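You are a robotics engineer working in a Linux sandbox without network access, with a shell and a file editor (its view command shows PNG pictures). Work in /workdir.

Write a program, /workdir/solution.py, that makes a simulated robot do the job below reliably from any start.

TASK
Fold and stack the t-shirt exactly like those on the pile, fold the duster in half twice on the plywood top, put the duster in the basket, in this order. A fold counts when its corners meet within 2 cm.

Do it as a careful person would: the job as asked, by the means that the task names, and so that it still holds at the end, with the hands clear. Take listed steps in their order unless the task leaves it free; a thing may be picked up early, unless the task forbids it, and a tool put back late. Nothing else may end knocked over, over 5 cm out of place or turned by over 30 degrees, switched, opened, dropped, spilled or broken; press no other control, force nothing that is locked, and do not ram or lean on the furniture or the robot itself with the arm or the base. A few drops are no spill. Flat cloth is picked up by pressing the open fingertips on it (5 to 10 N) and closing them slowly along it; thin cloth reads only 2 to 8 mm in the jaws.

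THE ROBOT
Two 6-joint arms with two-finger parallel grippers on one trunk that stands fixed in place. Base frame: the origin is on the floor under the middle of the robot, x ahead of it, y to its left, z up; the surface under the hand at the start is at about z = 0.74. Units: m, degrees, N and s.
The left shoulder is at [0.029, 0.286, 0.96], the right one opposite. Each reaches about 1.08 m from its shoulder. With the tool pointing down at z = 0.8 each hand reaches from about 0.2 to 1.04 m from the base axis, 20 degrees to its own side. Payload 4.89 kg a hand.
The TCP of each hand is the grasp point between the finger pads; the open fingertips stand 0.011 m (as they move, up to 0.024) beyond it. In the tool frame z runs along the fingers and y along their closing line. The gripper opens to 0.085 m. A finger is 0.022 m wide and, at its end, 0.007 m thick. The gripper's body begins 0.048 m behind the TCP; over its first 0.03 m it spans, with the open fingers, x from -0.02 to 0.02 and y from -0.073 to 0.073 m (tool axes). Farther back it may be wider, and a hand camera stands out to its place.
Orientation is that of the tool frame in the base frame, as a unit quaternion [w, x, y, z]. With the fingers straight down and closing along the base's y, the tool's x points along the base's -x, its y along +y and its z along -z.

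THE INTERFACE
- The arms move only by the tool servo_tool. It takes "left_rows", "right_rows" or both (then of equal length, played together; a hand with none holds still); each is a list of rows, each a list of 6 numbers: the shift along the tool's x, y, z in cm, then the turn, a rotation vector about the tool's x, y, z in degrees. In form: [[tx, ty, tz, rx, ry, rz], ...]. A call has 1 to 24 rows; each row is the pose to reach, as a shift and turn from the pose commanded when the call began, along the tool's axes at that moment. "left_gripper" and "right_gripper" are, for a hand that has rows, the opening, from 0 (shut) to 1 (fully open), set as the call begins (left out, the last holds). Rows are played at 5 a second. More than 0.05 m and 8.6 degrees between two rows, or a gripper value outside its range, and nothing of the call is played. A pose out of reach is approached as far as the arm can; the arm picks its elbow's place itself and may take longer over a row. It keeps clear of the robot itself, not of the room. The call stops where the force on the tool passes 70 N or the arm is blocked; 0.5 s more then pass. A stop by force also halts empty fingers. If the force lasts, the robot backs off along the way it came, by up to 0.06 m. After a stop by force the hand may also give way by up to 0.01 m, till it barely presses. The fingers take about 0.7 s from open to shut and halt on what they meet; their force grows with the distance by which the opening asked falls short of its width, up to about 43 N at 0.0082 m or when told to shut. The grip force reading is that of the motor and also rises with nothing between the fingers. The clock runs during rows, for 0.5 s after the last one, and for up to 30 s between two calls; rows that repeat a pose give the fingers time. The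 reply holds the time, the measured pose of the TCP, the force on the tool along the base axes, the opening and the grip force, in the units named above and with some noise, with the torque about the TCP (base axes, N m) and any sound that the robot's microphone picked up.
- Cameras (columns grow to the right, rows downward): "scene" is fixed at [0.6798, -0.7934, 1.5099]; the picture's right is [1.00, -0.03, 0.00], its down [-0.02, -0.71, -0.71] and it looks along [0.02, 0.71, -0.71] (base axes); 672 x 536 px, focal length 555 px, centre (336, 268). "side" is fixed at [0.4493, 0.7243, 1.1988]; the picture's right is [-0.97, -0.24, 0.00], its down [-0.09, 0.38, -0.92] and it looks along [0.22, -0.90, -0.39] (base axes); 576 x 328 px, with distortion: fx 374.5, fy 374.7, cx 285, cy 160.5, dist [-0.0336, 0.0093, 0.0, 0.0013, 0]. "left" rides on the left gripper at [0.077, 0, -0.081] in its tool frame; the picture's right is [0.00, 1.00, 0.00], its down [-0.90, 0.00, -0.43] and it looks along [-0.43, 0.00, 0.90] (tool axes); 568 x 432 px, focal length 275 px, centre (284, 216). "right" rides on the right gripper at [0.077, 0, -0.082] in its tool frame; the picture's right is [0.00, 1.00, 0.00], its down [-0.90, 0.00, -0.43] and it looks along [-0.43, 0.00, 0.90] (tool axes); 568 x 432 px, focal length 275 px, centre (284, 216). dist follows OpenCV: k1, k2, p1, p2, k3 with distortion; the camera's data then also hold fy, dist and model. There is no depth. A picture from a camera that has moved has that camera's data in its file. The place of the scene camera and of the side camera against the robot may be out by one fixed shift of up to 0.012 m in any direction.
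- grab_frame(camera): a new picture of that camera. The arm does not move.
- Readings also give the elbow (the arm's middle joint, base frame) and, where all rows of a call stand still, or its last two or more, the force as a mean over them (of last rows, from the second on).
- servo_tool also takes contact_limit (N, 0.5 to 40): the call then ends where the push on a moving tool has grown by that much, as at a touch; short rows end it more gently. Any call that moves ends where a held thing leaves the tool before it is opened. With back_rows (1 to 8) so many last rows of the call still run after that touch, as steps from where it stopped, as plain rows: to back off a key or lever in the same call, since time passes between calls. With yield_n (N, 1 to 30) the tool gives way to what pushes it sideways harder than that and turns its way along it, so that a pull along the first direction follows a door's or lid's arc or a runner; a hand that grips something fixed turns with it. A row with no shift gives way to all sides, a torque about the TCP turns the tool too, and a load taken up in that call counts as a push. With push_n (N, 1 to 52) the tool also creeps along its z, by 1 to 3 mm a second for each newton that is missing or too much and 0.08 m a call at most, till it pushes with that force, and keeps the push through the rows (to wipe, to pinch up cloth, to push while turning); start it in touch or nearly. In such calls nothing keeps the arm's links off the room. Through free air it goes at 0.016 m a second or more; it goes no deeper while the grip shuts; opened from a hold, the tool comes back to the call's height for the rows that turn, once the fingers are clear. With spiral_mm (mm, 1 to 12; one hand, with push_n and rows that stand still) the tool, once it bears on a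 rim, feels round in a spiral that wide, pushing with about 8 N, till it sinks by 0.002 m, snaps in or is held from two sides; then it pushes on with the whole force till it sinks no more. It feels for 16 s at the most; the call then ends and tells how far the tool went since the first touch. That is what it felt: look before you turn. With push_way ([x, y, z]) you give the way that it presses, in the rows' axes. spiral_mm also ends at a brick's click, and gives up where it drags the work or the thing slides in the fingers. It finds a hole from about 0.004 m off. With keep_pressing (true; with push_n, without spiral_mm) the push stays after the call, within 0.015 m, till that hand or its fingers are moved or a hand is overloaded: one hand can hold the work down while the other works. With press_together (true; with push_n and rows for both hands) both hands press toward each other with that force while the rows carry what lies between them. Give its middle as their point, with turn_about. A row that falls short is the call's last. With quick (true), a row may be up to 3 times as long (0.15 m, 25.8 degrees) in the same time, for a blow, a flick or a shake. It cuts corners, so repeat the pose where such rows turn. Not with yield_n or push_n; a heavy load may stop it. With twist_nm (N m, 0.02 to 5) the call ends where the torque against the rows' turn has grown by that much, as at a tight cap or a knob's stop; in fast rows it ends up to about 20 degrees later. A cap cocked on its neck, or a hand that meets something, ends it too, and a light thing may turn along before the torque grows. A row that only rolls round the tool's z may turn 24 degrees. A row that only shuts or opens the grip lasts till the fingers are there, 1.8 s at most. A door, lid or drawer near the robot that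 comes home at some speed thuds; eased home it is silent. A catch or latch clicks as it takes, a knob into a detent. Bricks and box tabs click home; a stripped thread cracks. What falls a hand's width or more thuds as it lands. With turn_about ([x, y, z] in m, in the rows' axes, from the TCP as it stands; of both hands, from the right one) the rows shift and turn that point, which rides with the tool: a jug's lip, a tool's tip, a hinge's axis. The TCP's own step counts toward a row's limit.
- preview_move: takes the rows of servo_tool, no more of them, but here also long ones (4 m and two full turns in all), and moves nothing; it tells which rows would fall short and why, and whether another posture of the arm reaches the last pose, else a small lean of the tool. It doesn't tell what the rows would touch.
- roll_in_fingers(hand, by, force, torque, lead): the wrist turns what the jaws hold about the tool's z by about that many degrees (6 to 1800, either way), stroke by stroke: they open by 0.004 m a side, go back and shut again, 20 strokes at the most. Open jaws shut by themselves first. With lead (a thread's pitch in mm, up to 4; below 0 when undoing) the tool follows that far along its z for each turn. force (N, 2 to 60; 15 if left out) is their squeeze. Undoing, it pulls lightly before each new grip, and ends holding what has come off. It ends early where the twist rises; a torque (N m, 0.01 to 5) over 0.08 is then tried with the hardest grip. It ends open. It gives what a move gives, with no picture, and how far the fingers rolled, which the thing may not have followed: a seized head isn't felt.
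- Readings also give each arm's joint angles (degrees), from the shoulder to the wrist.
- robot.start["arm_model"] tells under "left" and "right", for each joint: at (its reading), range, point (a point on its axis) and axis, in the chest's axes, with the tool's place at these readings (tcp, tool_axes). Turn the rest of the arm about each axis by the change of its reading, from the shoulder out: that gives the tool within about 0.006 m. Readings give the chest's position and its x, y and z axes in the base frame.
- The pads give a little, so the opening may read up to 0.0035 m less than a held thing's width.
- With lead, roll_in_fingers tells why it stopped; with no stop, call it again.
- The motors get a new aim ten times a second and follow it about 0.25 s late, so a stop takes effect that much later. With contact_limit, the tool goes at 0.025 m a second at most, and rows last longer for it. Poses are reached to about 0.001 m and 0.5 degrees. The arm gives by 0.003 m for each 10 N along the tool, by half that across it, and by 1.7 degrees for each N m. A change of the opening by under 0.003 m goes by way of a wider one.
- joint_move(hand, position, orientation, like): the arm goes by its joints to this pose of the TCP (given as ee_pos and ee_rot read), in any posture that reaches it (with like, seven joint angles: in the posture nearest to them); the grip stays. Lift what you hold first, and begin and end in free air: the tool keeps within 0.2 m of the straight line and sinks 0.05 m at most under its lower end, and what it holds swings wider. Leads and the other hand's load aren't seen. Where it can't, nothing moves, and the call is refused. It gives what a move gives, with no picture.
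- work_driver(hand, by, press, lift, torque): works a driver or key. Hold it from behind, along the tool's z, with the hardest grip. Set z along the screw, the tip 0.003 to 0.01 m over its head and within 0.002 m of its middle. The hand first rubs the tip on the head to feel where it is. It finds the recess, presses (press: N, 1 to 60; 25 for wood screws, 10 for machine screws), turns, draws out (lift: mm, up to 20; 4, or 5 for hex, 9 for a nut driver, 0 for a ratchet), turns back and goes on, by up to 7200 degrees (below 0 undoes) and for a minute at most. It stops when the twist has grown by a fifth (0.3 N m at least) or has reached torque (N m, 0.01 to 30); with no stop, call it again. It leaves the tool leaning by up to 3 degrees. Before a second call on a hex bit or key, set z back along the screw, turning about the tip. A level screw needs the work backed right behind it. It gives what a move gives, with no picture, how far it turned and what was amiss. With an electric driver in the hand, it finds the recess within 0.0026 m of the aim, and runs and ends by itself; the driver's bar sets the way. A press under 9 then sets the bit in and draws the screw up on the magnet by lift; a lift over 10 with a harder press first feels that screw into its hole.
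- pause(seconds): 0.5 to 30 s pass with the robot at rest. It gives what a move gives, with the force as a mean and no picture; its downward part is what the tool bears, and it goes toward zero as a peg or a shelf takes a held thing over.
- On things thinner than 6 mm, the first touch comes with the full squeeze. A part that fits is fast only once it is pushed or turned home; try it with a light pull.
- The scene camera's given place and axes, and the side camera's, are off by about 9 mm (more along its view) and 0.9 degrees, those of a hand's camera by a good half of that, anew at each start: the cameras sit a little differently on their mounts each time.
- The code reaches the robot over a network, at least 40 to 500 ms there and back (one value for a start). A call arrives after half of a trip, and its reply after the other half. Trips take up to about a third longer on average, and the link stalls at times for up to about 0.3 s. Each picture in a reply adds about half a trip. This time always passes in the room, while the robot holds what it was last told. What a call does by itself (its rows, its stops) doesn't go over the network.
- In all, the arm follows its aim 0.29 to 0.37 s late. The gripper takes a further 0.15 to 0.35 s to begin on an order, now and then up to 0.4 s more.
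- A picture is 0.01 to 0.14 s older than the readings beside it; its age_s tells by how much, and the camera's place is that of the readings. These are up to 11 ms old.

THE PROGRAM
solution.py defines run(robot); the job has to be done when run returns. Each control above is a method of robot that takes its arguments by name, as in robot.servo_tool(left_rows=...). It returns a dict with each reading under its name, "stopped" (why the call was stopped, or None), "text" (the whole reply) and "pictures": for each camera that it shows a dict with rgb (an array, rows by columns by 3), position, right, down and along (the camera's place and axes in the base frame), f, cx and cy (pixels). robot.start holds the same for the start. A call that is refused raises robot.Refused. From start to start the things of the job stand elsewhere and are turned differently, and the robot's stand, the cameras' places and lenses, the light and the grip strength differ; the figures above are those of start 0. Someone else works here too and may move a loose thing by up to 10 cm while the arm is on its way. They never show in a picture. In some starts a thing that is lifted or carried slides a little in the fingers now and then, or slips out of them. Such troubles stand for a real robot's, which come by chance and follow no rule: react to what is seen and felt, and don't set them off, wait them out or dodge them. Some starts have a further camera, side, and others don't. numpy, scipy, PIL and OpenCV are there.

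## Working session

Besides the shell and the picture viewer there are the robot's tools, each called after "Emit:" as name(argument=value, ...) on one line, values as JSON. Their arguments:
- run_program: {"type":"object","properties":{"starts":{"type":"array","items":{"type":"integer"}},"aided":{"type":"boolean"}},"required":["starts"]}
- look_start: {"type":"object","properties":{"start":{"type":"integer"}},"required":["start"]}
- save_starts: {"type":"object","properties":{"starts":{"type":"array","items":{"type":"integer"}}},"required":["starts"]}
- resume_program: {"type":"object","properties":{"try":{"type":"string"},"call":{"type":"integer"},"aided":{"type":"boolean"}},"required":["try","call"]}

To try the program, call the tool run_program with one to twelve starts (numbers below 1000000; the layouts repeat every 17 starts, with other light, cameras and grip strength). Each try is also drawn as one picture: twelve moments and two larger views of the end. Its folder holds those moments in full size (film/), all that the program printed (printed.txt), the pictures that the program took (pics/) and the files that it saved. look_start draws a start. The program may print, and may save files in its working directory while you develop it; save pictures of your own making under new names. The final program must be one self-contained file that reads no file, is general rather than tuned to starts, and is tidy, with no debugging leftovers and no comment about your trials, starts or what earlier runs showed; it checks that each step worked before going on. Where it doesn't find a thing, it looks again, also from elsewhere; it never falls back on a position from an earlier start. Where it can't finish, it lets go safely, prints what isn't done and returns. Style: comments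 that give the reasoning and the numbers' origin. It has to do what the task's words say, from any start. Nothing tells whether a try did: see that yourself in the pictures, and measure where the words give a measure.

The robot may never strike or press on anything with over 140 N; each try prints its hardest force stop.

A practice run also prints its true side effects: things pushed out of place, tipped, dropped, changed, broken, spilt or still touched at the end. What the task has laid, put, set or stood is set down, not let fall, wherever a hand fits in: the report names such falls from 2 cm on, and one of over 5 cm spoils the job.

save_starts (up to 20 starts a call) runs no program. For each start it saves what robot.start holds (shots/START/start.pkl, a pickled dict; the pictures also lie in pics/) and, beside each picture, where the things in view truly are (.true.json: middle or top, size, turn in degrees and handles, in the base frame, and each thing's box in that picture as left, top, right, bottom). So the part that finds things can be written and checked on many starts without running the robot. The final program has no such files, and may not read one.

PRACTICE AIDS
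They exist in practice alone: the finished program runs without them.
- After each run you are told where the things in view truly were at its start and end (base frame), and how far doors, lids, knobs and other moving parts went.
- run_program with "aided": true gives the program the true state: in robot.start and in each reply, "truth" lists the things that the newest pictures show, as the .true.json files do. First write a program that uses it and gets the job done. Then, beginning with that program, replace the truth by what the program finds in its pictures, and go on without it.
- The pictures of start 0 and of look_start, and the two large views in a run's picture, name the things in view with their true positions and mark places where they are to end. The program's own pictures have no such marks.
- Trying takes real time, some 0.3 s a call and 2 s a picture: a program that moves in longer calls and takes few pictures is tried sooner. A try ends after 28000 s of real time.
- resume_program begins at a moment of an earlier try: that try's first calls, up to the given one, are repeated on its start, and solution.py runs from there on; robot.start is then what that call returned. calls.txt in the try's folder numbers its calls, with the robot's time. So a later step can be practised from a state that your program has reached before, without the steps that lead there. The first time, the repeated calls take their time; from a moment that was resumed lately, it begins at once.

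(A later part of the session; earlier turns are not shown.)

```bash
cd /workdir && ls && wc -l src/*.py && cat src/a_head.py src/b_arms.py
```

```text
dev
pics
runs
shots
solution.py
src
start0
tmp
   66 src/a_head.py
  164 src/b_arms.py
  109 src/c_view.py
  103 src/d_find.py
  135 src/e_eye.py
  324 src/f_job.py
  901 total
"""Fold the t-shirt like those on the pile and stack it, fold the duster twice, put it in the basket.

Every fold is made the same way: both hands pinch the cloth on the line where the crease is to be,
lift that line until the part to be folded hangs, and lay the cloth down again with that part
underneath. The fingers thus only ever hold creases, and the corners fall together by themselves.
The shirt lies print up and those on the pile are folded to the back, so it is never turned over.

Units are metres, degrees and newtons, in the robot's base frame. Heights are above the table.
"""
from contextlib import suppress
from functools import partial

import cv2
import numpy as np
from scipy.optimize import least_squares
from scipy.spatial import cKDTree
from scipy.spatial.transform import Rotation

HANDS = ("left", "right")
TABLE = 0.74    # z of the plywood top; each pinch feels for the cloth, so "about" is enough
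PLYWOOD = np.array([(0.24, 1.02), (-1.1, 0.27)])    # x and y of its part within the arms' reach


class Unfinished(Exception):
    """The job can't be taken further; the message says why."""


def unit(angle):
    return np.array([np.cos(np.radians(angle)), np.sin(np.radians(angle))])


def heading(vector):
    return np.degrees(np.arctan2(vector[1], vector[0]))


def wrap(angle, period=360):
    return (angle + period / 2) % period - period / 2


def on_plywood(points):
    return np.all((points > PLYWOOD[:, 0]) & (points < PLYWOOD[:, 1]), axis=-1)


class Frame:
    """Axes on the table: u runs from the origin in the direction of angle, v to its left."""

    def __init__(self, origin, angle):
        self.origin, self.angle = np.array(origin, float), angle
        self.u, self.v = unit(angle), unit(angle + 90)

    def point(self, u, v=0.0):
        return self.origin + u * self.u + v * self.v

    def shifted(self, u, v=0.0, turn=0.0):
        return Frame(self.point(u, v), self.angle + turn)

    def toward(self, other, share):
        return Frame(self.origin + share * (other.origin - self.origin),
                     self.angle + share * (other.angle - self.angle))

    def local(self, points):
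        return (np.asarray(points) - self.origin) @ np.array([self.u, self.v]).T

    def world(self, points):
        return self.origin + np.asarray(points) @ np.array([self.u, self.v])



# -------------------------------------------------------------------------------------------- arms
# A pose is an array of six: x, y and height of the shut fingertips, the yaw, and how far the
# fingers lean toward +x and +y. At yaw 0 the jaws close along y and the camera is on the -x side.

TIP = 0.024       # the shut fingertips stand this far beyond the TCP
WIDEST = 0.085    # the jaws' full opening
EMPTY = 0.0012    # empty jaws read up to 0.0003, one thickness of cloth 0.0015
DOWN = Rotation.from_quat([0, 1, 0, 0])


class Interrupted(Exception):
    """A move ended early: the cloth left the fingers, or an arm met something or fell short."""


def pose(point, height, yaw=0.0, lean=(0.0, 0.0)):
    return np.array([point[0], point[1], height, yaw, lean[0], lean[1]], float)


def at_height(spot, height):
    return pose(spot, height, spot[3], spot[4:])


def leaning(lean):
    return Rotation.from_rotvec([lean[1], -lean[0], 0], degrees=True)


def tool_at(spot):
    """The TCP's position and rotation for a pose."""
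    turn = leaning(spot[4:]) * Rotation.from_euler("z", spot[3], degrees=True) * DOWN
    return spot[:3] + [0, 0, TABLE] - turn.apply([0, 0, TIP]), turn


class Arms:
    """Moves the hands through poses.

    The robot counts rows from the pose last commanded, and a loaded arm stands off that pose. So
    the commanded pose is kept here, and set to the readings only when the hand rests in free air.
    """

    def __init__(self, robot):
        self.robot, self.reply = robot, robot.start
        self.bases = {hand: np.add(robot.start["chest position"],
                                   robot.start["arm_model"][hand]["point"][0]) for hand in HANDS}
        self.at = {hand: self.measured(hand, 0.0) for hand in HANDS}
        self.holding = set()

    def opening(self, hand):
        return self.reply[hand + "_opening"]

    def force(self, hand):
        return np.array(self.reply.get(hand + "_mean force", self.reply[hand + "_ft_force"]))

    def measured(self, hand, near_yaw):
        turn = Rotation.from_quat(np.roll(self.reply[hand + "_ee_rot"], -1))
        fingers = turn.apply([0, 0, 1])
        lean = np.degrees(np.arccos(np.clip(-fingers[2], -1, 1))) * unit(heading(fingers))
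        yaw = heading((leaning(lean).inv() * turn * DOWN.inv()).apply([1, 0, 0]))
        tip = self.reply[hand + "_ee_pos"] + TIP * fingers
        return pose(tip, tip[2] - TABLE, near_yaw + wrap(yaw - near_yaw), lean)

    def within_reach(self, hand, spot):
        """The pose, with the fingers leaning outward as far as the arm needs to get there.

        If that helps, they lean only across their closing line, so that both tips touch down alike.
        The lengths are those of robot.start["arm_model"]: 0.242 from the TCP to the wrist, which is
        0.134 beside the arm's plane and 0.1 from the forearm's end. Upper arm and forearm span
        0.817 when straight; 0.795 keeps the elbow a little bent.
        """
        base, way = self.bases[hand], unit(spot[3])
        outward = unit(heading(spot[:2] - base[:2]))
        way = np.sign(way @ outward) * way if abs(way @ outward) > 0.4 else outward
        for extra in range(40):
            leant = spot + np.r_[np.zeros(4), extra * way]
            place, turn = tool_at(leant)
            fingers = turn.apply([0, 0, 1])
            wrist = place - 0.242 * fingers - base
            aside = np.degrees(np.arcsin(min(1, 0.134 / np.linalg.norm(wrist[:2]))))
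            plane = heading(wrist) + (aside if hand == "left" else -aside)
            link = np.cross(fingers, [*unit(plane + 90), 0])
            end = wrist - 0.1 * link / np.linalg.norm(link)
            if np.hypot(end[:2] @ unit(plane), end[2]) < 0.795:
                break
        return leant

    def call(self, paths, opening=None, **options):
        """One call of servo_tool, with a list of poses for each hand that moves."""
        for hand, path in paths.items():
            place, turn = tool_at(self.at[hand])
            options[hand + "_rows"] = [
                [*(100 * turn.inv().apply(to - place)).tolist(),
                 *(turn.inv() * to_turn).as_rotvec(degrees=True).tolist()]
                for to, to_turn in map(tool_at, path)]
            if opening is not None:
                options[hand + "_gripper"] = opening / WIDEST
        self.reply = self.robot.servo_tool(**options)
        self.at.update({hand: path[-1] for hand, path in paths.items()})

    def go(self, *stations, step=0.04, opening=None, rest=0):
        """Move through the stations, each a pose by hand; step is the way covered in one row."""
        stations = [{hand: self.within_reach(hand, spot) for hand, spot in station.items()}
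                    for station in stations]
        ways = {hand: np.array([self.at[hand]] + [station[hand] for station in stations])
                for hand in stations[0]}
        legs = np.zeros(len(stations))
        for way in ways.values():    # a row may have 0.05 m and 8.6 degrees
            shifts = np.diff([tool_at(spot)[0] for spot in way], axis=0)
            legs = np.max([legs, np.linalg.norm(shifts, axis=1) / step,
                           np.linalg.norm(np.diff(way[:, 3:], axis=0), axis=1) / 7.5], axis=0)
        marks = np.r_[0, np.cumsum(legs + 1e-6)]
        shares = np.r_[0.5, np.ones(int(marks[-1])), 0.5]    # half rows start and stop it gently
        times = np.r_[np.cumsum(shares) / shares.sum(), np.ones(rest)] * marks[-1]
        for part in np.array_split(times, -(-len(times) // 24)):
            self.call({hand: np.column_stack([np.interp(part, marks, column) for column in way.T])
                       for hand, way in ways.items()}, opening)
            self.check(ways)

    def check(self, hands):
        """Raise Interrupted unless these hands have arrived and still hold their cloth."""
        now = {hand: self.measured(hand, self.at[hand][3]) for hand in hands}
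        short = any(np.linalg.norm(now[hand][:3] - self.at[hand][:3]) > 0.015 for hand in hands)
        lost = sorted(hand for hand in self.holding if self.opening(hand) < EMPTY)
        if short or self.reply["stopped"]:
            self.at.update(now)
        if lost:
            self.holding -= set(lost)
            raise Interrupted(f"the cloth slipped out of the {' and '.join(lost)} hand")
        if short:
            raise Interrupted(self.reply["stopped"] or "an arm fell short of its aim")

    def pinch(self, spots, width, floor=0.0, force=7):
        """Press the open fingertips on the cloth and shut them along it. Gives the openings."""
        spots = {hand: self.within_reach(hand, spot) for hand, spot in spots.items()}
        # A leaning finger, 0.022 wide, touches down earlier by its corner.
        near = {hand: at_height(spot, floor + 0.01 + 0.011 * np.sin(np.radians(np.hypot(*spot[4:]))))
                for hand, spot in spots.items()}
        self.go({hand: at_height(spot, np.clip(self.at[hand][2], spot[2] + 0.02, spot[2] + 0.1))
                 for hand, spot in near.items()}, near, opening=width, rest=2)
        for hand in spots:
            if np.linalg.norm(self.force(hand)) < 2.5:
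                self.at[hand] = np.r_[self.measured(hand, 0)[:3], self.at[hand][3:]]
        touch = {hand: at_height(spot, spot[2] - 0.007) for hand, spot in near.items()}
        # The fingers take no cloth along unless they press with 5 N before they begin to shut.
        for rows in (4, 2, 2, 3):
            self.call({hand: [spot] * rows for hand, spot in touch.items()}, push_n=force)
            if all(self.force(hand)[2] > 0.72 * force for hand in spots):
                break
        for opening in (width / 2, 0.0):
            self.call({hand: [spot] * 2 for hand, spot in touch.items()}, opening, push_n=force)
        # The push has moved the commanded pose along the fingers; the arm gives 0.003 m per 10 N.
        for hand, spot in touch.items():
            fingers = tool_at(spot)[1].apply([0, 0, 1])
            depth = (self.measured(hand, 0)[:3] - spot[:3] - 0.0003 * self.force(hand)) @ fingers
            self.at[hand] = spot + np.r_[depth * fingers, 0, 0, 0]
        self.holding |= set(spots)
        return {hand: self.opening(hand) for hand in spots}

    def let_go(self, width, hands=HANDS, rise=0.12):
        """Open just enough to free the crease, which wider jaws would push about, and rise."""
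        self.holding -= set(hands)
        self.go({hand: self.at[hand] for hand in hands}, opening=width, rest=1)
        self.go({hand: at_height(self.at[hand], self.at[hand][2] + rise) for hand in hands},
                step=0.035)
```

```bash
cd /workdir && cat src/c_view.py src/d_find.py
```

```text
# ---------------------------------------------------------------------------------------- pictures

RED, GREEN, BLUE = range(3)


class View:
    """A hand camera's picture, with the error of the camera's mount taken out.

    The mount's error is a shift (m) and a turn (radians) along the camera's own axes.
    """

    def __init__(self, picture, mount=np.zeros(6)):
        self.picture = picture
        self.rgb = cv2.GaussianBlur(np.asarray(picture["rgb"], np.float32), (0, 0), 0.7)
        # In glare the red of shirt and plywood runs into the top of the scale. Their green and
        # blue then tell what it would be: the rule is fitted to well-lit pictures of both.
        red, green, blue = np.moveaxis(self.rgb, -1, 0)
        guess = 0.78 * green * (green / (blue + 1)) ** 1.85
        self.rgb[..., RED] = np.where(red > 248, np.maximum(red, guess), red)
        axes = np.array([picture["right"], picture["down"], picture["along"]])
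        self.place = np.array(picture["position"]) + mount[:3] @ axes
        self.axes = Rotation.from_rotvec(mount[3:]).as_matrix() @ axes
        self.focal = picture["f"]
        self.centre = np.array([picture["cx"], picture["cy"]]) - 0.5    # to pixel indices

    def pixels(self, points, height):
        points = np.asarray(points, float)
        rays = (points - self.place[:2]) @ self.axes[:, :2].T
        rays += (TABLE + height - self.place[2]) * self.axes[:, 2]
        return self.centre + self.focal * rays[..., :2] / np.maximum(rays[..., 2:], 1e-3)

    def ground(self, pixels, height):
        slopes = (np.asarray(pixels, float) - self.centre) / self.focal
        rays = slopes @ self.axes[:2] + self.axes[2]
        drop = np.minimum(rays[..., 2:], -1e-3)
        return self.place[:2] + rays[..., :2] * (TABLE + height - self.place[2]) / drop

    def shows(self, pixels):
        """Which pixels are in the picture and clear of the hand's own open fingers.

        The fingertips come up to a slope of 0.14 below the axis and leave a gap of 0.3 to either
        side; the palm begins at 0.63. Each figure is cut by 0.06 for the mount's play.
        """
        x, y = np.moveaxis((pixels - self.centre) / self.focal, -1, 0)
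        inside = np.all(np.abs(pixels - self.centre) < self.centre - 3, axis=-1)
        return inside & ((y < 0.08) | (np.abs(x) < 0.24) & (y < 0.57))

    def tint(self, channel, against):
        """How far one colour channel outweighs another, from -1 to 1, whatever the brightness."""
        one, other = self.rgb[..., channel], self.rgb[..., against]
        return (one - other) / (one + other + 8)

    def on_table(self, image, points, height):
        """The image's values at these points, and which of the points the view shows."""
        pixels = self.pixels(points, height)
        return sample(image.astype(np.float32), pixels), self.shows(pixels)


def sample(image, pixels):
    columns, rows = np.moveaxis(np.atleast_2d(pixels).astype(np.float32), -1, 0)
    return cv2.remap(image, np.atleast_2d(columns), np.atleast_2d(rows), cv2.INTER_LINEAR,
                     borderMode=cv2.BORDER_REPLICATE).reshape(pixels.shape[:-1] + image.shape[2:])


def grid(xs, ys, step):
    return np.stack(np.meshgrid(np.arange(*xs, step), np.arange(*ys, step), indexing="ij"), -1)


def find_mount(pictures, area):
    """The mount's error that makes pictures of one flat area, taken from several poses, agree.

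    The cameras sit some 5 mm and 0.5 degrees off. A crease that is 5 mm off parts the corners by
    10 mm, half of what is allowed, so the error is worth measuring.
    """
    points = grid(*area, 0.003)
    mount = np.zeros(6)
    play = np.r_[[0.005] * 3, [np.radians(0.5)] * 3]
    for blur in (0.009, 0.003):    # first wide enough to bridge the error, then sharp
        views = [View(picture, mount) for picture in pictures]
        details = []
        for view in views:
            sigma = blur * view.focal / (view.place[2] - TABLE)
            layers = np.dstack([np.log(view.rgb[..., GREEN] + 8), 4 * view.tint(RED, GREEN)])
            details.append(cv2.GaussianBlur(layers, (0, 0), sigma)
                           - cv2.GaussianBlur(layers, (0, 0), 2 * sigma))
        margin = np.ones((int(3 * blur / 0.003) * 2 + 1,) * 2, np.uint8)
        seen = np.array([cv2.erode(view.shows(view.pixels(points, 0.002)).astype(np.uint8), margin)
                         for view in views], bool)
        strength = np.max([np.abs(sample(detail, view.pixels(points, 0.002))).sum(-1) * mask
                           for view, detail, mask in zip(views, details, seen)], axis=0)
        strength[seen.sum(0) < 2] = 0
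        chosen = np.argsort(strength, axis=None)[-6000:]    # the edges, the print and the knots
        spots, weights = points.reshape(-1, 2)[chosen], seen.reshape(len(views), -1, 1)[:, chosen]

        def disagreement(trial):
            values = np.array([sample(detail, View(picture, trial * play).pixels(spots, 0.002))
                               for picture, detail in zip(pictures, details)])
            mean = (values * weights).sum(0) / np.maximum(weights.sum(0), 1)
            return np.r_[((values - mean) * weights).ravel() / 0.01, trial]

        def slopes(trial):    # remap rounds to 1/32 pixel, so the differences need long steps
            return np.array([(disagreement(trial + step) - disagreement(trial - step)) / 0.2
                             for step in 0.1 * np.eye(6)]).T

        mount = play * least_squares(disagreement, mount / play, slopes, loss="soft_l1",
                                     max_nfev=12, xtol=1e-3).x
    return mount



# ------------------------------------------------------------------------------------------ shapes
# All measured in the pictures. A shirt's frame has u from the hem toward the collar, and its
# origin in the middle of the crease that halves it.

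SIDE = 0.143      # the shirts on the pile are twice this wide, so here the side creases lie
CREASE = 0.335    # from the hem; this brings the hem's corners under the ends of the shoulders
PILE_TOP = 0.04   # two folded shirts
RIM = 0.055       # the basket's height
NECK = [(0.688, 0.09), (0.70, 0.08), (0.686, 0.04), (0.681, 0.0)]
OPEN_SIDE = [(0, 0.248), (0.415, 0.249), (0.399, 0.297), (0.532, 0.381), (0.645, 0.211)] + NECK
FOLDED_SIDE = [(0, SIDE), (0.669, SIDE)] + NECK


def shirt_shape(left, right):
    return np.vstack([left, np.multiply(right, [1, -1])[-2::-1]]) - [CREASE, 0]


def rectangle(length, width):
    return np.array([(-1, -1), (1, -1), (1, 1), (-1, 1)]) * [length / 2, width / 2]


FLAT_SHIRT = shirt_shape(OPEN_SIDE, OPEN_SIDE)
STRIP = shirt_shape(FOLDED_SIDE, FOLDED_SIDE)
FOLDED_SHIRT = np.maximum(STRIP, [0, -1])
BASKET = rectangle(0.29, 0.33)


def rims_of(view, mask, height):
    """The rims of the mask's patches, largest first, as points on the plane at that height.

    Each comes with whether the view shows all of it. Patches under 400 pixels are noise.
    """
    fine = cv2.resize(mask.astype(np.float32), None, fx=2, fy=2).round().astype(np.uint8)
    rims = cv2.findContours(fine, cv2.RETR_EXTERNAL, cv2.CHAIN_APPROX_NONE)[0]
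    rims = [rim[::2, 0] / 2 - 0.25 for rim in sorted(rims, key=cv2.contourArea, reverse=True)
            if cv2.contourArea(rim) > 4 * 400]
    return [(view.ground(rim[view.shows(rim)], height), view.shows(rim).all()) for rim in rims]


def distance_to(polygon, points):
    """How far each point is from the polygon's rim."""
    spans = np.roll(polygon, -1, axis=0) - polygon
    offsets = points[..., None, :] - polygon
    share = np.clip((offsets * spans).sum(-1) / np.maximum((spans ** 2).sum(-1), 1e-9), 0, 1)
    return np.linalg.norm(offsets - share[..., None] * spans, axis=-1).min(-1)


def along(polygon, step=0.005):
    return np.vstack([np.linspace(start, end, int(np.linalg.norm(end - start) / step) + 1, False)
                      for start, end in zip(polygon, np.roll(polygon, -1, axis=0))])


def search(view, mask, shape, height, angles):
    """The frame, to 1 cm, in which the shape is most filled by the mask and least bordered by it."""
    step = 0.01
    cells = int(np.linalg.norm(shape, axis=1).max() / step) + 5
    points = grid(*np.add(PLYWOOD, [-cells * step, cells * step]), step)
    values, shown = view.on_table(mask, points, height)
    votes = (2 * values - 1) * (shown & on_plywood(points))
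    best = -np.inf
    for angle in angles:
        stamp = np.zeros((2 * cells + 1,) * 2, np.float32)
        corners = Frame((0, 0), angle).world(shape)[:, ::-1] / step + cells
        cv2.fillPoly(stamp, [np.round(16 * corners).astype(np.int32)], 1, shift=4)
        stamp = 2 * stamp - cv2.dilate(stamp, np.ones((7, 7), np.uint8))
        scores = cv2.matchTemplate(votes, stamp, cv2.TM_CCORR)
        if scores.max() > best:
            best = scores.max()
            row, column = np.unravel_index(scores.argmax(), scores.shape)
            frame = Frame(points[row + cells, column + cells], angle)
    return frame


def refine(frame, shape, edges):
    """Shift and turn the frame till the shape lies on the edge points near it."""
    for band in (0.04, 0.012):
        near = edges[distance_to(shape, frame.local(edges)) < band]
        if len(near) < 20:
            break

        def misses(trial):    # the angle is scaled to move the rim about as much as the shifts do
            return distance_to(shape, Frame(trial[:2], 100 * trial[2]).local(near))

        fit = least_squares(misses, np.r_[frame.origin, frame.angle / 100], loss="cauchy",
                            f_scale=band / 4).x
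        frame = Frame(fit[:2], 100 * fit[2])
    return frame


def corner_frame(rim, angle):
    """A four-cornered cloth's frame, with u near the given angle, and its corners in that frame.

    Folded along v, a cloth that is a little skew misses by its length times the error in the one
    pair of edges and by its width times that in the other. So each pair counts by its square.
    """
    angle += wrap(cv2.minAreaRect(rim.astype(np.float32))[2] - angle, 90)
    corners = rim[np.argmax(Frame((0, 0), angle).local(rim) @ rectangle(2, 2).T, axis=0)]
    spans = rectangle(1, 1).T @ corners
    errors = wrap(np.array([heading(spans[0]), heading(spans[1]) - 90]) - angle)
    frame = Frame(corners.mean(0), angle + np.average(errors, weights=(spans ** 2).sum(1)))
    return frame, frame.local(corners)
```

```bash
cd /workdir && cat src/e_eye.py
```

```text
# ----------------------------------------------------------------------------------------- looking
# A viewpoint is the point under the right hand's camera, the camera's height and the hand's yaw.
# The scene and side cameras are twice as far off as this one and much farther away.

PARKED = pose((0.42, 0.33), 0.33)    # the left hand waits beside the table, out of the picture
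OVER_TABLE = [((0.58, -0.45), 0.6, 0), ((0.58, -0.45), 0.6, 90), ((0.5, -0.3), 0.62, -90)]
OVER_PILE = [((0.44, 0.06), 0.55, 90), ((0.5, -0.02), 0.6, 0), ((0.5, 0.0), 0.6, 180)]
OVER_BASKET = [((0.8, 0.06), 0.47, 180), ((0.74, 0.0), 0.55, 180), ((0.7, -0.05), 0.55, 90)]
# A layer that is 0.02 out of place shows as about that much in the outline; the edges are wavy.
DUSTER_SLACK = 0.018


class Sighting:
    """A thing as one view shows it: its frame, its shape in that frame, and its rim's points."""

    def __init__(self, view, colour, height, frame, shape, edges):
        self.view, self.colour, self.height = view, colour, height
        self.frame, self.shape, self.edges = frame, shape, edges
        self.outline = frame.world(shape)

    def covers(self, points, margin):
        outline = self.outline.astype(np.float32)
        return np.array([cv2.pointPolygonTest(outline, point, True) > -margin
                         for point in points.reshape(-1, 2).tolist()]).reshape(points.shape[:-1])


class Eye:
    """Finds the things with the right hand's camera."""

    def __init__(self, robot, arms):
        self.robot, self.arms = robot, arms
        self.mount = self.orange_level = self.pale_level = None

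    def picture(self):
        return self.robot.grab_frame(camera="right")["pictures"]["right"]

    def picture_from(self, point, height, yaw):
        """The camera sits 0.077 beside the fingers and 0.105 behind their tips, and looks 25
        degrees toward them. A lean of 10 degrees puts the point in the middle of what they leave
        free of the picture."""
        side, (cos, sin) = unit(yaw + 180), unit(10)
        spot = pose(point - (0.077 * cos - 0.105 * sin) * side, height - 0.105 * cos - 0.077 * sin,
                    yaw, 10 * side)
        self.arms.go({"left": PARKED, "right": spot}, opening=WIDEST, step=0.045, rest=2)
        return self.picture()

    def calibrate(self):
        """Measure how the camera sits on the hand and how it sees the colours."""
        point, height, _ = OVER_TABLE[0]
        area = ((0.27, 1.0), (-1.05, -0.2))    # clear of the pile and the basket, which stand up
        for _ in range(3):
            pictures = [self.picture_from(point, *stance) for stance in
                        ((height, 0), (0.33, -90), (0.42, 0), (0.33, 90), (0.56, 90), (height, 0))]
            first, last = View(pictures[0]), View(pictures[-1])
            self.learn_colours(last, area)
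            if not self.differ(first, last, self.orange, 0, grid(*area, 0.004)):
                self.mount = find_mount(pictures[1:], area)
                return
        raise Unfinished("the things on the table don't keep still")

    def learn_colours(self, view, area):
        points = grid(*area, 0.005)
        redness, shown = view.on_table(view.tint(RED, GREEN), points, 0)
        level = 0.15    # plywood has 0.05 to 0.11, orange cloth 0.17 to 0.31
        for _ in range(3):
            wood, cloth = shown & (redness < level), shown & (redness >= level)
            if min(wood.sum(), cloth.sum()) > 500:
                level = 0.6 * np.median(redness[wood]) + 0.4 * np.median(redness[cloth])
        self.orange_level = level
        # The white basket is bluer than plywood by about 0.17.
        self.pale_level = np.median(view.on_table(view.tint(BLUE, RED), points, 0)[0][wood]) + 0.07

    def orange(self, view):
        return view.tint(RED, GREEN) > self.orange_level

    def pale(self, view):
        return view.tint(BLUE, RED) > self.pale_level

    @staticmethod
    def blue(view):
        return view.tint(BLUE, RED) > 0.18    # the duster has about 0.38, white 0

    @staticmethod
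    def differ(before, now, colour, height, points, among=True):
        """Whether the colour has come or gone over a band wider than 0.012, on a 0.004 grid."""
        was, shown_before = before.on_table(colour(before), points, height)
        has, shown_now = now.on_table(colour(now), points, height)
        brightness = now.rgb.max(-1)    # the other hand, which may be in the way, is black
        clear = now.on_table(brightness, points, height)[0] > 0.55 * np.median(brightness)
        changed = (np.abs(was - has) > 0.5) & shown_before & shown_now & clear & among
        return cv2.erode(changed.astype(np.uint8), np.ones((4, 4), np.uint8)).sum() > 25

    def has_moved(self, seen):
        """Whether the thing lies elsewhere now, as far as the camera sees from where it is."""
        now = View(self.picture(), self.mount)
        points = grid(*np.add.outer(now.place[:2], [-0.3, 0.3]), 0.004)
        return self.differ(seen.view, now, seen.colour, seen.height, points,
                           seen.covers(points, 0.035))

    def views(self, viewpoints):
        return (View(self.picture_from(*viewpoint), self.mount) for viewpoint in viewpoints)

    def find(self, shape, colour, height, angles, viewpoints, slack, share=0.9, beside=None):
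        """The thing of that shape, or None. That share of its outline, as far as it is in view and
        not on the thing beside it, must have an edge within the slack."""
        for view in self.views(viewpoints):
            mask = colour(view)
            edges = np.vstack([rim for rim, _ in rims_of(view, mask, height)] + [np.zeros((0, 2))])
            if beside:
                edges = edges[~beside.covers(edges, 0.02)]
            if len(edges) < 100:
                continue
            frame = refine(search(view, mask, shape, height, angles), shape, edges)
            outline = frame.world(along(shape))
            usable = view.shows(view.pixels(outline, height))
            if beside:
                usable &= ~beside.covers(outline, 0.025)
            gaps = cKDTree(edges).query(outline[usable])[0]
            if usable.mean() > 0.55 and np.mean(gaps < slack) > share:
                return Sighting(view, colour, height, frame, shape, edges)
        return None

    def find_duster(self, angle, height, viewpoints, size=None):
        """The duster, with u near the given angle, if it lies as a rectangle of that size."""
        for view in self.views(viewpoints):
            rims = [rim for rim, whole in rims_of(view, self.blue(view), height)
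                    if whole and on_plywood(rim.mean(0))]
            if rims:
                frame, corners = corner_frame(rims[0], angle)
                shape = rectangle(*(2 * np.abs(corners).mean(0) if size is None else size))
                if distance_to(shape, frame.local(rims[0])).max() < DUSTER_SLACK:
                    return Sighting(view, self.blue, height, frame, shape, rims[0])
        return None
```

```bash
cd /workdir && cat src/f_job.py
```

```text
# --------------------------------------------------------------------------------------- the steps

class Hold:
    """How the two hands hold a crease that runs along v of a frame; the jaws close along u.

    They pinch at half to either side of the origin and then draw apart by spread each, so that the
    crease doesn't sag. With vee each leans toward the other, which keeps the wrists apart. The
    turns are their yaws against u: at (-90, 90) both cameras are on the outside.
    """

    def __init__(self, half, spread, vee=(0, 0), turns=(-90, 90)):
        self.half, self.spread, self.vee, self.turns = half, spread, vee, turns

    def at(self, frame, u=0.0, height=0.0, tilt=0.0):
        """Both hands' poses. With tilt the fingers lean toward +u."""
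        half = self.half + self.spread * (height > 0)
        return {hand: pose(frame.point(u, side * half), height, frame.angle + turn,
                           tilt * frame.u - side * inward * frame.v)
                for hand, side, inward, turn in zip(HANDS, (1, -1), self.vee, self.turns)}


# How to pinch: the jaws' first opening, the push, and the least and most that they then read.
# Less is a miss, or the top layer alone. More is a wad, which squeezes out when it is lifted.
ONE_LAYER = dict(width=0.04, force=7, reads=(0.0015, 0.0065))
TWO_LAYERS = dict(width=0.045, force=7, reads=(0.0045, 0.012))
THIN_LAYER = dict(width=0.045, force=7, reads=(0.0014, 0.0065))
TWO_THIN_LAYERS = dict(width=0.045, force=7, reads=(0.003, 0.009))
CREASE_EDGE = dict(width=0.04, force=3, reads=(0.003, 0.009))
TILT = 25    # fingers that point along the laid cloth leave its crease lying, not standing
# Where the duster's first crease goes: clear of the pile, and askew so that both arms reach the
# second crease from its two ends.
DUSTER_PLACE = Frame((0.565, -0.355), 60)


class Job:
    def __init__(self, robot):
        self.arms = Arms(robot)
        self.eye = Eye(robot, self.arms)
        self.taken_from = None    # the poses in which the cloth was last pinched
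        self.pile = self.basket = self.duster = None

    def pick_up(self, seen, spots, lift, width, force, reads, floor=0.0):
        """Pinch the cloth at the spots and take it through the stations of the lift."""
        arms = self.arms
        arms.go(*({hand: at_height(spot, height) for hand, spot in spots.items()}
                  for height in (0.17, 0.09)), opening=WIDEST, rest=2)
        if self.eye.has_moved(seen):
            raise Interrupted("the cloth has been moved")
        self.taken_from, loose = spots, spots
        for _ in range(4):
            openings = arms.pinch(loose, width, floor, force)
            loose = {hand: spots[hand] for hand in loose if not reads[0] < openings[hand] < reads[1]}
            if not loose:
                try:
                    return arms.go(*lift, step=0.035)
                except Interrupted:
                    # Cloth that slips early falls back where it was and can be pinched again.
                    loose = {hand: spots[hand] for hand in spots if hand not in arms.holding}
                    if not loose or arms.at["right"][2] > floor + 0.1:
                        raise
                    arms.go({hand: at_height(spot, floor + 0.01) for hand, spot in spots.items()})
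            arms.let_go(width, list(loose), rise=0.025)
        raise Interrupted("the fingers get no hold of the cloth")

    def put_back(self):
        """Lay what the hands still hold where it was taken from, and leave them open and high."""
        arms = self.arms
        height = max(arms.at[hand][2] for hand in HANDS)
        if arms.holding:
            arms.holding.clear()
            arms.go(*({hand: at_height(spot, level) for hand, spot in self.taken_from.items()}
                      for level in (height, 0.018)), step=0.03)
        arms.let_go(0.04, rise=max(0.0, 0.15 - min(arms.at[hand][2] for hand in HANDS)))

    def step(self, name, seen, find, act, find_result):
        """Act on the thing seen and give the result found. While that isn't there and the thing is
        found as it was before, try again."""
        for _ in range(4):
            if seen is None:
                break
            try:
                act(seen)
                result = find_result()
                if result:
                    return result
                print(f"{name}: it doesn't lie as it should")
            except Interrupted as trouble:
                print(f"{name}: {trouble}")
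                self.put_back()
            seen = find()
        raise Unfinished(f"couldn't {name}")

    # ----- the shirt

    def find_pile(self, height=PILE_TOP):
        return self.eye.find(FOLDED_SHIRT, self.eye.orange, height, range(-45, 46, 3), OVER_PILE,
                             slack=0.025)

    def find_shirt(self, shape, angles):
        return self.eye.find(shape, self.eye.orange, 0.003, angles, OVER_TABLE, slack=0.02,
                             beside=self.pile)

    def fold_and_stack_shirt(self):
        self.eye.calibrate()
        self.pile = self.find_pile()
        if not self.pile:
            raise Unfinished("the pile isn't to be seen")
        find_flat = partial(self.find_shirt, FLAT_SHIRT, range(-180, 180, 5))
        shirt = find_flat()
        if not shirt:
            raise Unfinished("no flat t-shirt is to be seen")
        # The shirt lies across in front of the robot; its collar points left or right.
        collar_left = shirt.frame.u[1] > 0
        angles = np.arange(-45, 46, 3) + (90 if collar_left else -90)
        near_folded = (FOLDED_SIDE, OPEN_SIDE) if collar_left else (OPEN_SIDE, FOLDED_SIDE)
        find_half = partial(self.find_shirt, shirt_shape(*near_folded), angles)
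        find_strip = partial(self.find_shirt, STRIP, angles)
        shirt = self.step("fold the shirt's near side", shirt, find_flat, self.fold_near_side,
                          find_half)
        self.step("fold the shirt's far side", shirt, find_half, self.fold_far_side, find_strip)
        self.pile = self.find_pile() or self.pile
        shirt = find_strip()
        if shirt and self.beyond_left_hand(shirt) > 0.03:
            shirt = self.step("draw the shirt within reach", shirt, find_strip, self.draw_nearer,
                              find_strip)
        self.pile = self.step("stack the shirt", shirt, find_strip, self.stack, self.find_stack)

    @staticmethod
    def across(shirt):
        """The shirt's frame, turned so that u runs across it away from the robot."""
        return shirt.frame.shifted(0, turn=-90 * np.sign(shirt.frame.u[1]))

    def fold_side(self, shirt, crease, lift, lay):
        # 0.31 to either side is 0.025 inside the hem and the shoulder. The cameras are inside.
        hold = Hold(0.31, 0.01, turns=(90, -90))
        self.pick_up(shirt, hold.at(crease), [hold.at(*station) for station in lift], **ONE_LAYER)
        self.arms.go(*(hold.at(*station) for station in lay), step=0.03)
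        self.arms.let_go(0.03)

    def fold_near_side(self, shirt):
        """The side with its sleeve is 0.24 long and must hang clear before it is laid under. The
        same move brings the shirt toward the robot, so that the left hand reaches the far crease,
        and up to 0.03 from the pile. With the collar to the left it is turned a little toward the
        way that it will lie on the pile."""
        start = self.across(shirt)
        turn = np.clip((-10 if shirt.frame.u[1] > 0 else -2) - start.angle, -10, 10)
        end = Frame((0.47, self.pile.outline[:, 1].min() - 0.39), start.angle + turn).shifted(-SIDE)
        start = start.shifted(-SIDE)
        self.fold_side(shirt, start,
                       [(start, 0.005, 0.04), (start.toward(end, 0.3), 0.1, 0.2),
                        (start.toward(end, 0.7), 0.22, 0.3), (end, 0.29, 0.26)],
                       [(end, 0.14, 0.12, TILT / 2), (end, 0.015, 0.012, TILT)])

    def fold_far_side(self, shirt):
        """The crease goes round the first one on an arc, so the folded side stays where it is."""
        crease = self.across(shirt).shifted(SIDE)
        self.fold_side(shirt, crease,
                       [(crease, -0.008, 0.04), (crease, -0.06, 0.13), (crease, -0.15, 0.21),
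                        (crease, -0.245, 0.243)],
                       [(crease, -0.12, 0.105, -TILT / 2), (crease, -0.012, 0.014, -TILT)])

    def beyond_left_hand(self, shirt):
        """How far the left end of the last crease is past the 0.89 that the hand reaches upright."""
        return np.linalg.norm(shirt.frame.point(0, 0.085) - self.arms.bases["left"][:2]) - 0.89

    @staticmethod
    def strip_hold(shirt, half, spread):
        """With the collar to the left, the right wrist can't turn its camera to the outside. That
        hand then leans to make room for it."""
        if shirt.frame.u[1] > 0:
            return Hold(half, spread, vee=(1, 16), turns=(-90, -90))
        return Hold(half, spread, vee=(2, 2))

    def draw_nearer(self, shirt):
        """Draw the strip along by its left end, high enough for that end to come onto the pile."""
        way = np.sign(shirt.frame.u[1])
        end = shirt.frame.shifted(way * 0.3)
        pull = way * (self.beyond_left_hand(shirt) / 0.85 + 0.01)    # 0.85 of it is toward the arm
        hold = self.strip_hold(shirt, 0.105, 0.003)
        self.pick_up(shirt, hold.at(end),
                     [hold.at(end, share * pull, height)
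                      for share, height in ((0.15, 0.04), (0.6, 0.07), (1, PILE_TOP + 0.015))],
                     **{**TWO_LAYERS, "width": 0.04, "reads": (0.0015, 0.012)})
        self.arms.let_go(0.04)

    def stack(self, shirt):
        """Lift the strip by its middle till both halves hang (0.365), and lay it on the pile from
        the collar's end to the crease's. At 0.085 from its middle the fingers take a side flap
        along, and clear the sleeves."""
        strip, pile = shirt.frame, self.pile.frame
        hold = self.strip_hold(shirt, 0.085, 0.004)
        self.pick_up(shirt, hold.at(strip),
                     [hold.at(strip, *station) for station in ((0, 0.03), (0.03, 0.2), (0.08, 0.41))],
                     **TWO_LAYERS)
        halfway = Frame(pile.point(0.33, -0.19), (strip.angle + pile.angle) / 2)
        self.arms.go(hold.at(halfway, 0, 0.43), hold.at(pile, 0.382, 0.41), step=0.035)
        self.arms.go(*(hold.at(pile, u, PILE_TOP + height)
                       for u, height in ((0.372, 0.33), (0.11, 0.085), (0.015, 0.022))), step=0.03)
        self.arms.let_go(0.035)

    def find_stack(self):
        """The pile, if the shirt on it hasn't changed its outline."""
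        stack = self.find_pile(PILE_TOP + 0.015)
        if stack and np.abs(stack.outline - self.pile.outline).max() < 0.035:
            return stack
        return None

    # ----- the duster

    def find_basket(self):
        return self.eye.find(BASKET, self.eye.pale, RIM, range(-45, 46, 3), OVER_BASKET,
                             slack=0.015, share=0.45)    # the far sides may be against the wall

    def find_on_plywood(self, frame, size):
        """The folded duster, laid near the frame's origin with its length along u."""
        viewpoints = [(frame.origin, 0.12 + 0.65 * max(size), DUSTER_PLACE.angle),
                      (frame.origin, 0.45, 0), OVER_TABLE[2]]
        return self.eye.find_duster(frame.angle, 0.006, viewpoints, size)

    def fold_duster(self):
        find_flat = partial(self.eye.find_duster, 0, 0.006, OVER_BASKET)
        flat = find_flat()
        if not flat:
            raise Unfinished("no flat duster is to be seen")
        length, width = np.ptp(flat.shape, axis=0)
        strip = DUSTER_PLACE.shifted(length / 4, turn=-90)
        find_half = partial(self.find_on_plywood, strip, (width, length / 2))
        half = self.step("fold the duster once", flat, find_flat, self.fold_once, find_half)
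        self.find_packet = partial(self.find_on_plywood, strip.shifted(-0.02),
                                   (width / 2, length / 2))
        self.duster = self.step("fold the duster again", half, find_half, self.fold_again,
                                self.find_packet)

    @staticmethod
    def middle_line(duster):
        """The frame of the line that halves the duster, and half that line's length. The edges are
        wavy, so the line's ends are taken from the rim."""
        rim = duster.frame.local(duster.edges)
        ends = rim[np.abs(rim[:, 0]) < 0.012, 1]
        return duster.frame.shifted(0, (ends.max() + ends.min()) / 2), np.ptp(ends) / 2

    def lay(self, hold, frame, hanging, floor=0.0):
        """Lay down what hangs so that its crease ends at the frame's origin, the rest toward +u.

        The hands travel 1.3 times what they sink. That draws every layer taut from the crease, and
        so their corners together.
        """
        self.arms.go(hold.at(frame, 1.25 * hanging, floor + 0.9 * hanging, TILT / 2),
                     hold.at(frame, 0.35 * hanging, floor + 0.28 * hanging, TILT),
                     hold.at(frame, 0, floor + 0.013, TILT), step=0.025)
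        self.arms.let_go(0.028)

    def fold_once(self, duster):
        """Lift the duster out by its middle line and lay it on the plywood, one half under."""
        line, half = self.middle_line(duster)
        hanging = duster.shape[:, 0].max()
        hold = Hold(half - 0.025, 0.002, turns=(-90, -90))
        clear = hanging + RIM + 0.05
        self.pick_up(duster, hold.at(line), [hold.at(line, 0, 0.04), hold.at(line, -0.03, clear)],
                     floor=0.004, **THIN_LAYER)
        start = DUSTER_PLACE.shifted(1.65 * hanging)
        self.arms.go(hold.at(line.toward(start, 0.75), 0, clear), hold.at(start, 0, hanging + 0.03),
                     step=0.035, rest=1)
        self.lay(hold, DUSTER_PLACE, hanging)

    def fold_again(self, duster):
        line, half = self.middle_line(duster)
        hanging = duster.shape[:, 0].max()
        hold = Hold(half - 0.02, 0.002, vee=(14, 14))
        self.pick_up(duster, hold.at(line),
                     [hold.at(line, 0.005, 0.04), hold.at(line, 0.04, 0.83 * hanging, TILT / 2),
                      hold.at(line, 0.1, hanging, TILT / 2)], floor=0.002, **TWO_THIN_LAYERS)
        self.lay(hold, line.shifted(0.1 - 1.3 * hanging), hanging)

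    def put_duster_away(self):
        self.step("put the duster in the basket", self.duster, self.find_packet,
                  self.carry_to_basket, self.find_in_basket)

    def carry_to_basket(self, duster):
        """Take the packet by its last crease, one finger on the plywood's side of it. A bite of
        0.025 under a light push makes the crease stand up in the jaws with all four layers; a
        deeper or harder one would roll it up and fan the layers out."""
        self.basket = self.find_basket()
        if not self.basket:
            raise Unfinished("the basket isn't to be seen")
        hanging, width = np.ptp(duster.shape, axis=0)
        hold = Hold(width / 2 - 0.02, 0.002, vee=(14, 14))
        rim = duster.frame.local(duster.edges)
        left, right = (duster.frame.point(rim[np.abs(rim[:, 1] - v) < 0.008, 0].min(), v)
                       for v in (hold.half, -hold.half))
        crease = Frame((left + right) / 2, heading(left - right) - 90)
        clear = hanging + RIM + 0.05
        self.pick_up(duster, hold.at(crease, 0.025 - CREASE_EDGE["width"] / 2),
                     [hold.at(crease, *station) for station in
                      ((0.02, 0.05), (0.09, hanging), (0.12, clear))], floor=0.002, **CREASE_EDGE)
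        end = self.basket.frame.shifted(-hanging / 2)
        self.arms.go(hold.at(end, 0.1, clear, 15), hold.at(end, 0.16, hanging + 0.03, TILT),
                     step=0.035, rest=1)
        self.arms.go(hold.at(end, 0.135, 0.85 * hanging, TILT), hold.at(end, 0.035, 0.04, 20),
                     hold.at(end, 0.005, 0.02, 15), step=0.025)
        self.arms.let_go(0.03, rise=0.15)

    def find_in_basket(self):
        centre = self.basket.frame
        duster = self.eye.find_duster(centre.angle, 0.012, [(centre.point(-0.02), 0.3, 180)]
                                      + OVER_BASKET, np.ptp(self.duster.shape, axis=0))
        return duster if duster and self.basket.covers(duster.edges, -0.01).all() else None


def run(robot):
    job = Job(robot)
    tasks = [("fold and stack the t-shirt", job.fold_and_stack_shirt),
             ("fold the duster twice", job.fold_duster),
             ("put the duster in the basket", job.put_duster_away)]
    try:
        while tasks:
            tasks[0][1]()
            print("Done:", tasks.pop(0)[0])
    except (Unfinished, Interrupted, robot.Refused) as reason:
        print(f"Stopped: {reason}. Not done:", "; ".join(name for name, _ in tasks))
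        with suppress(Interrupted, robot.Refused):
            job.put_back()
```

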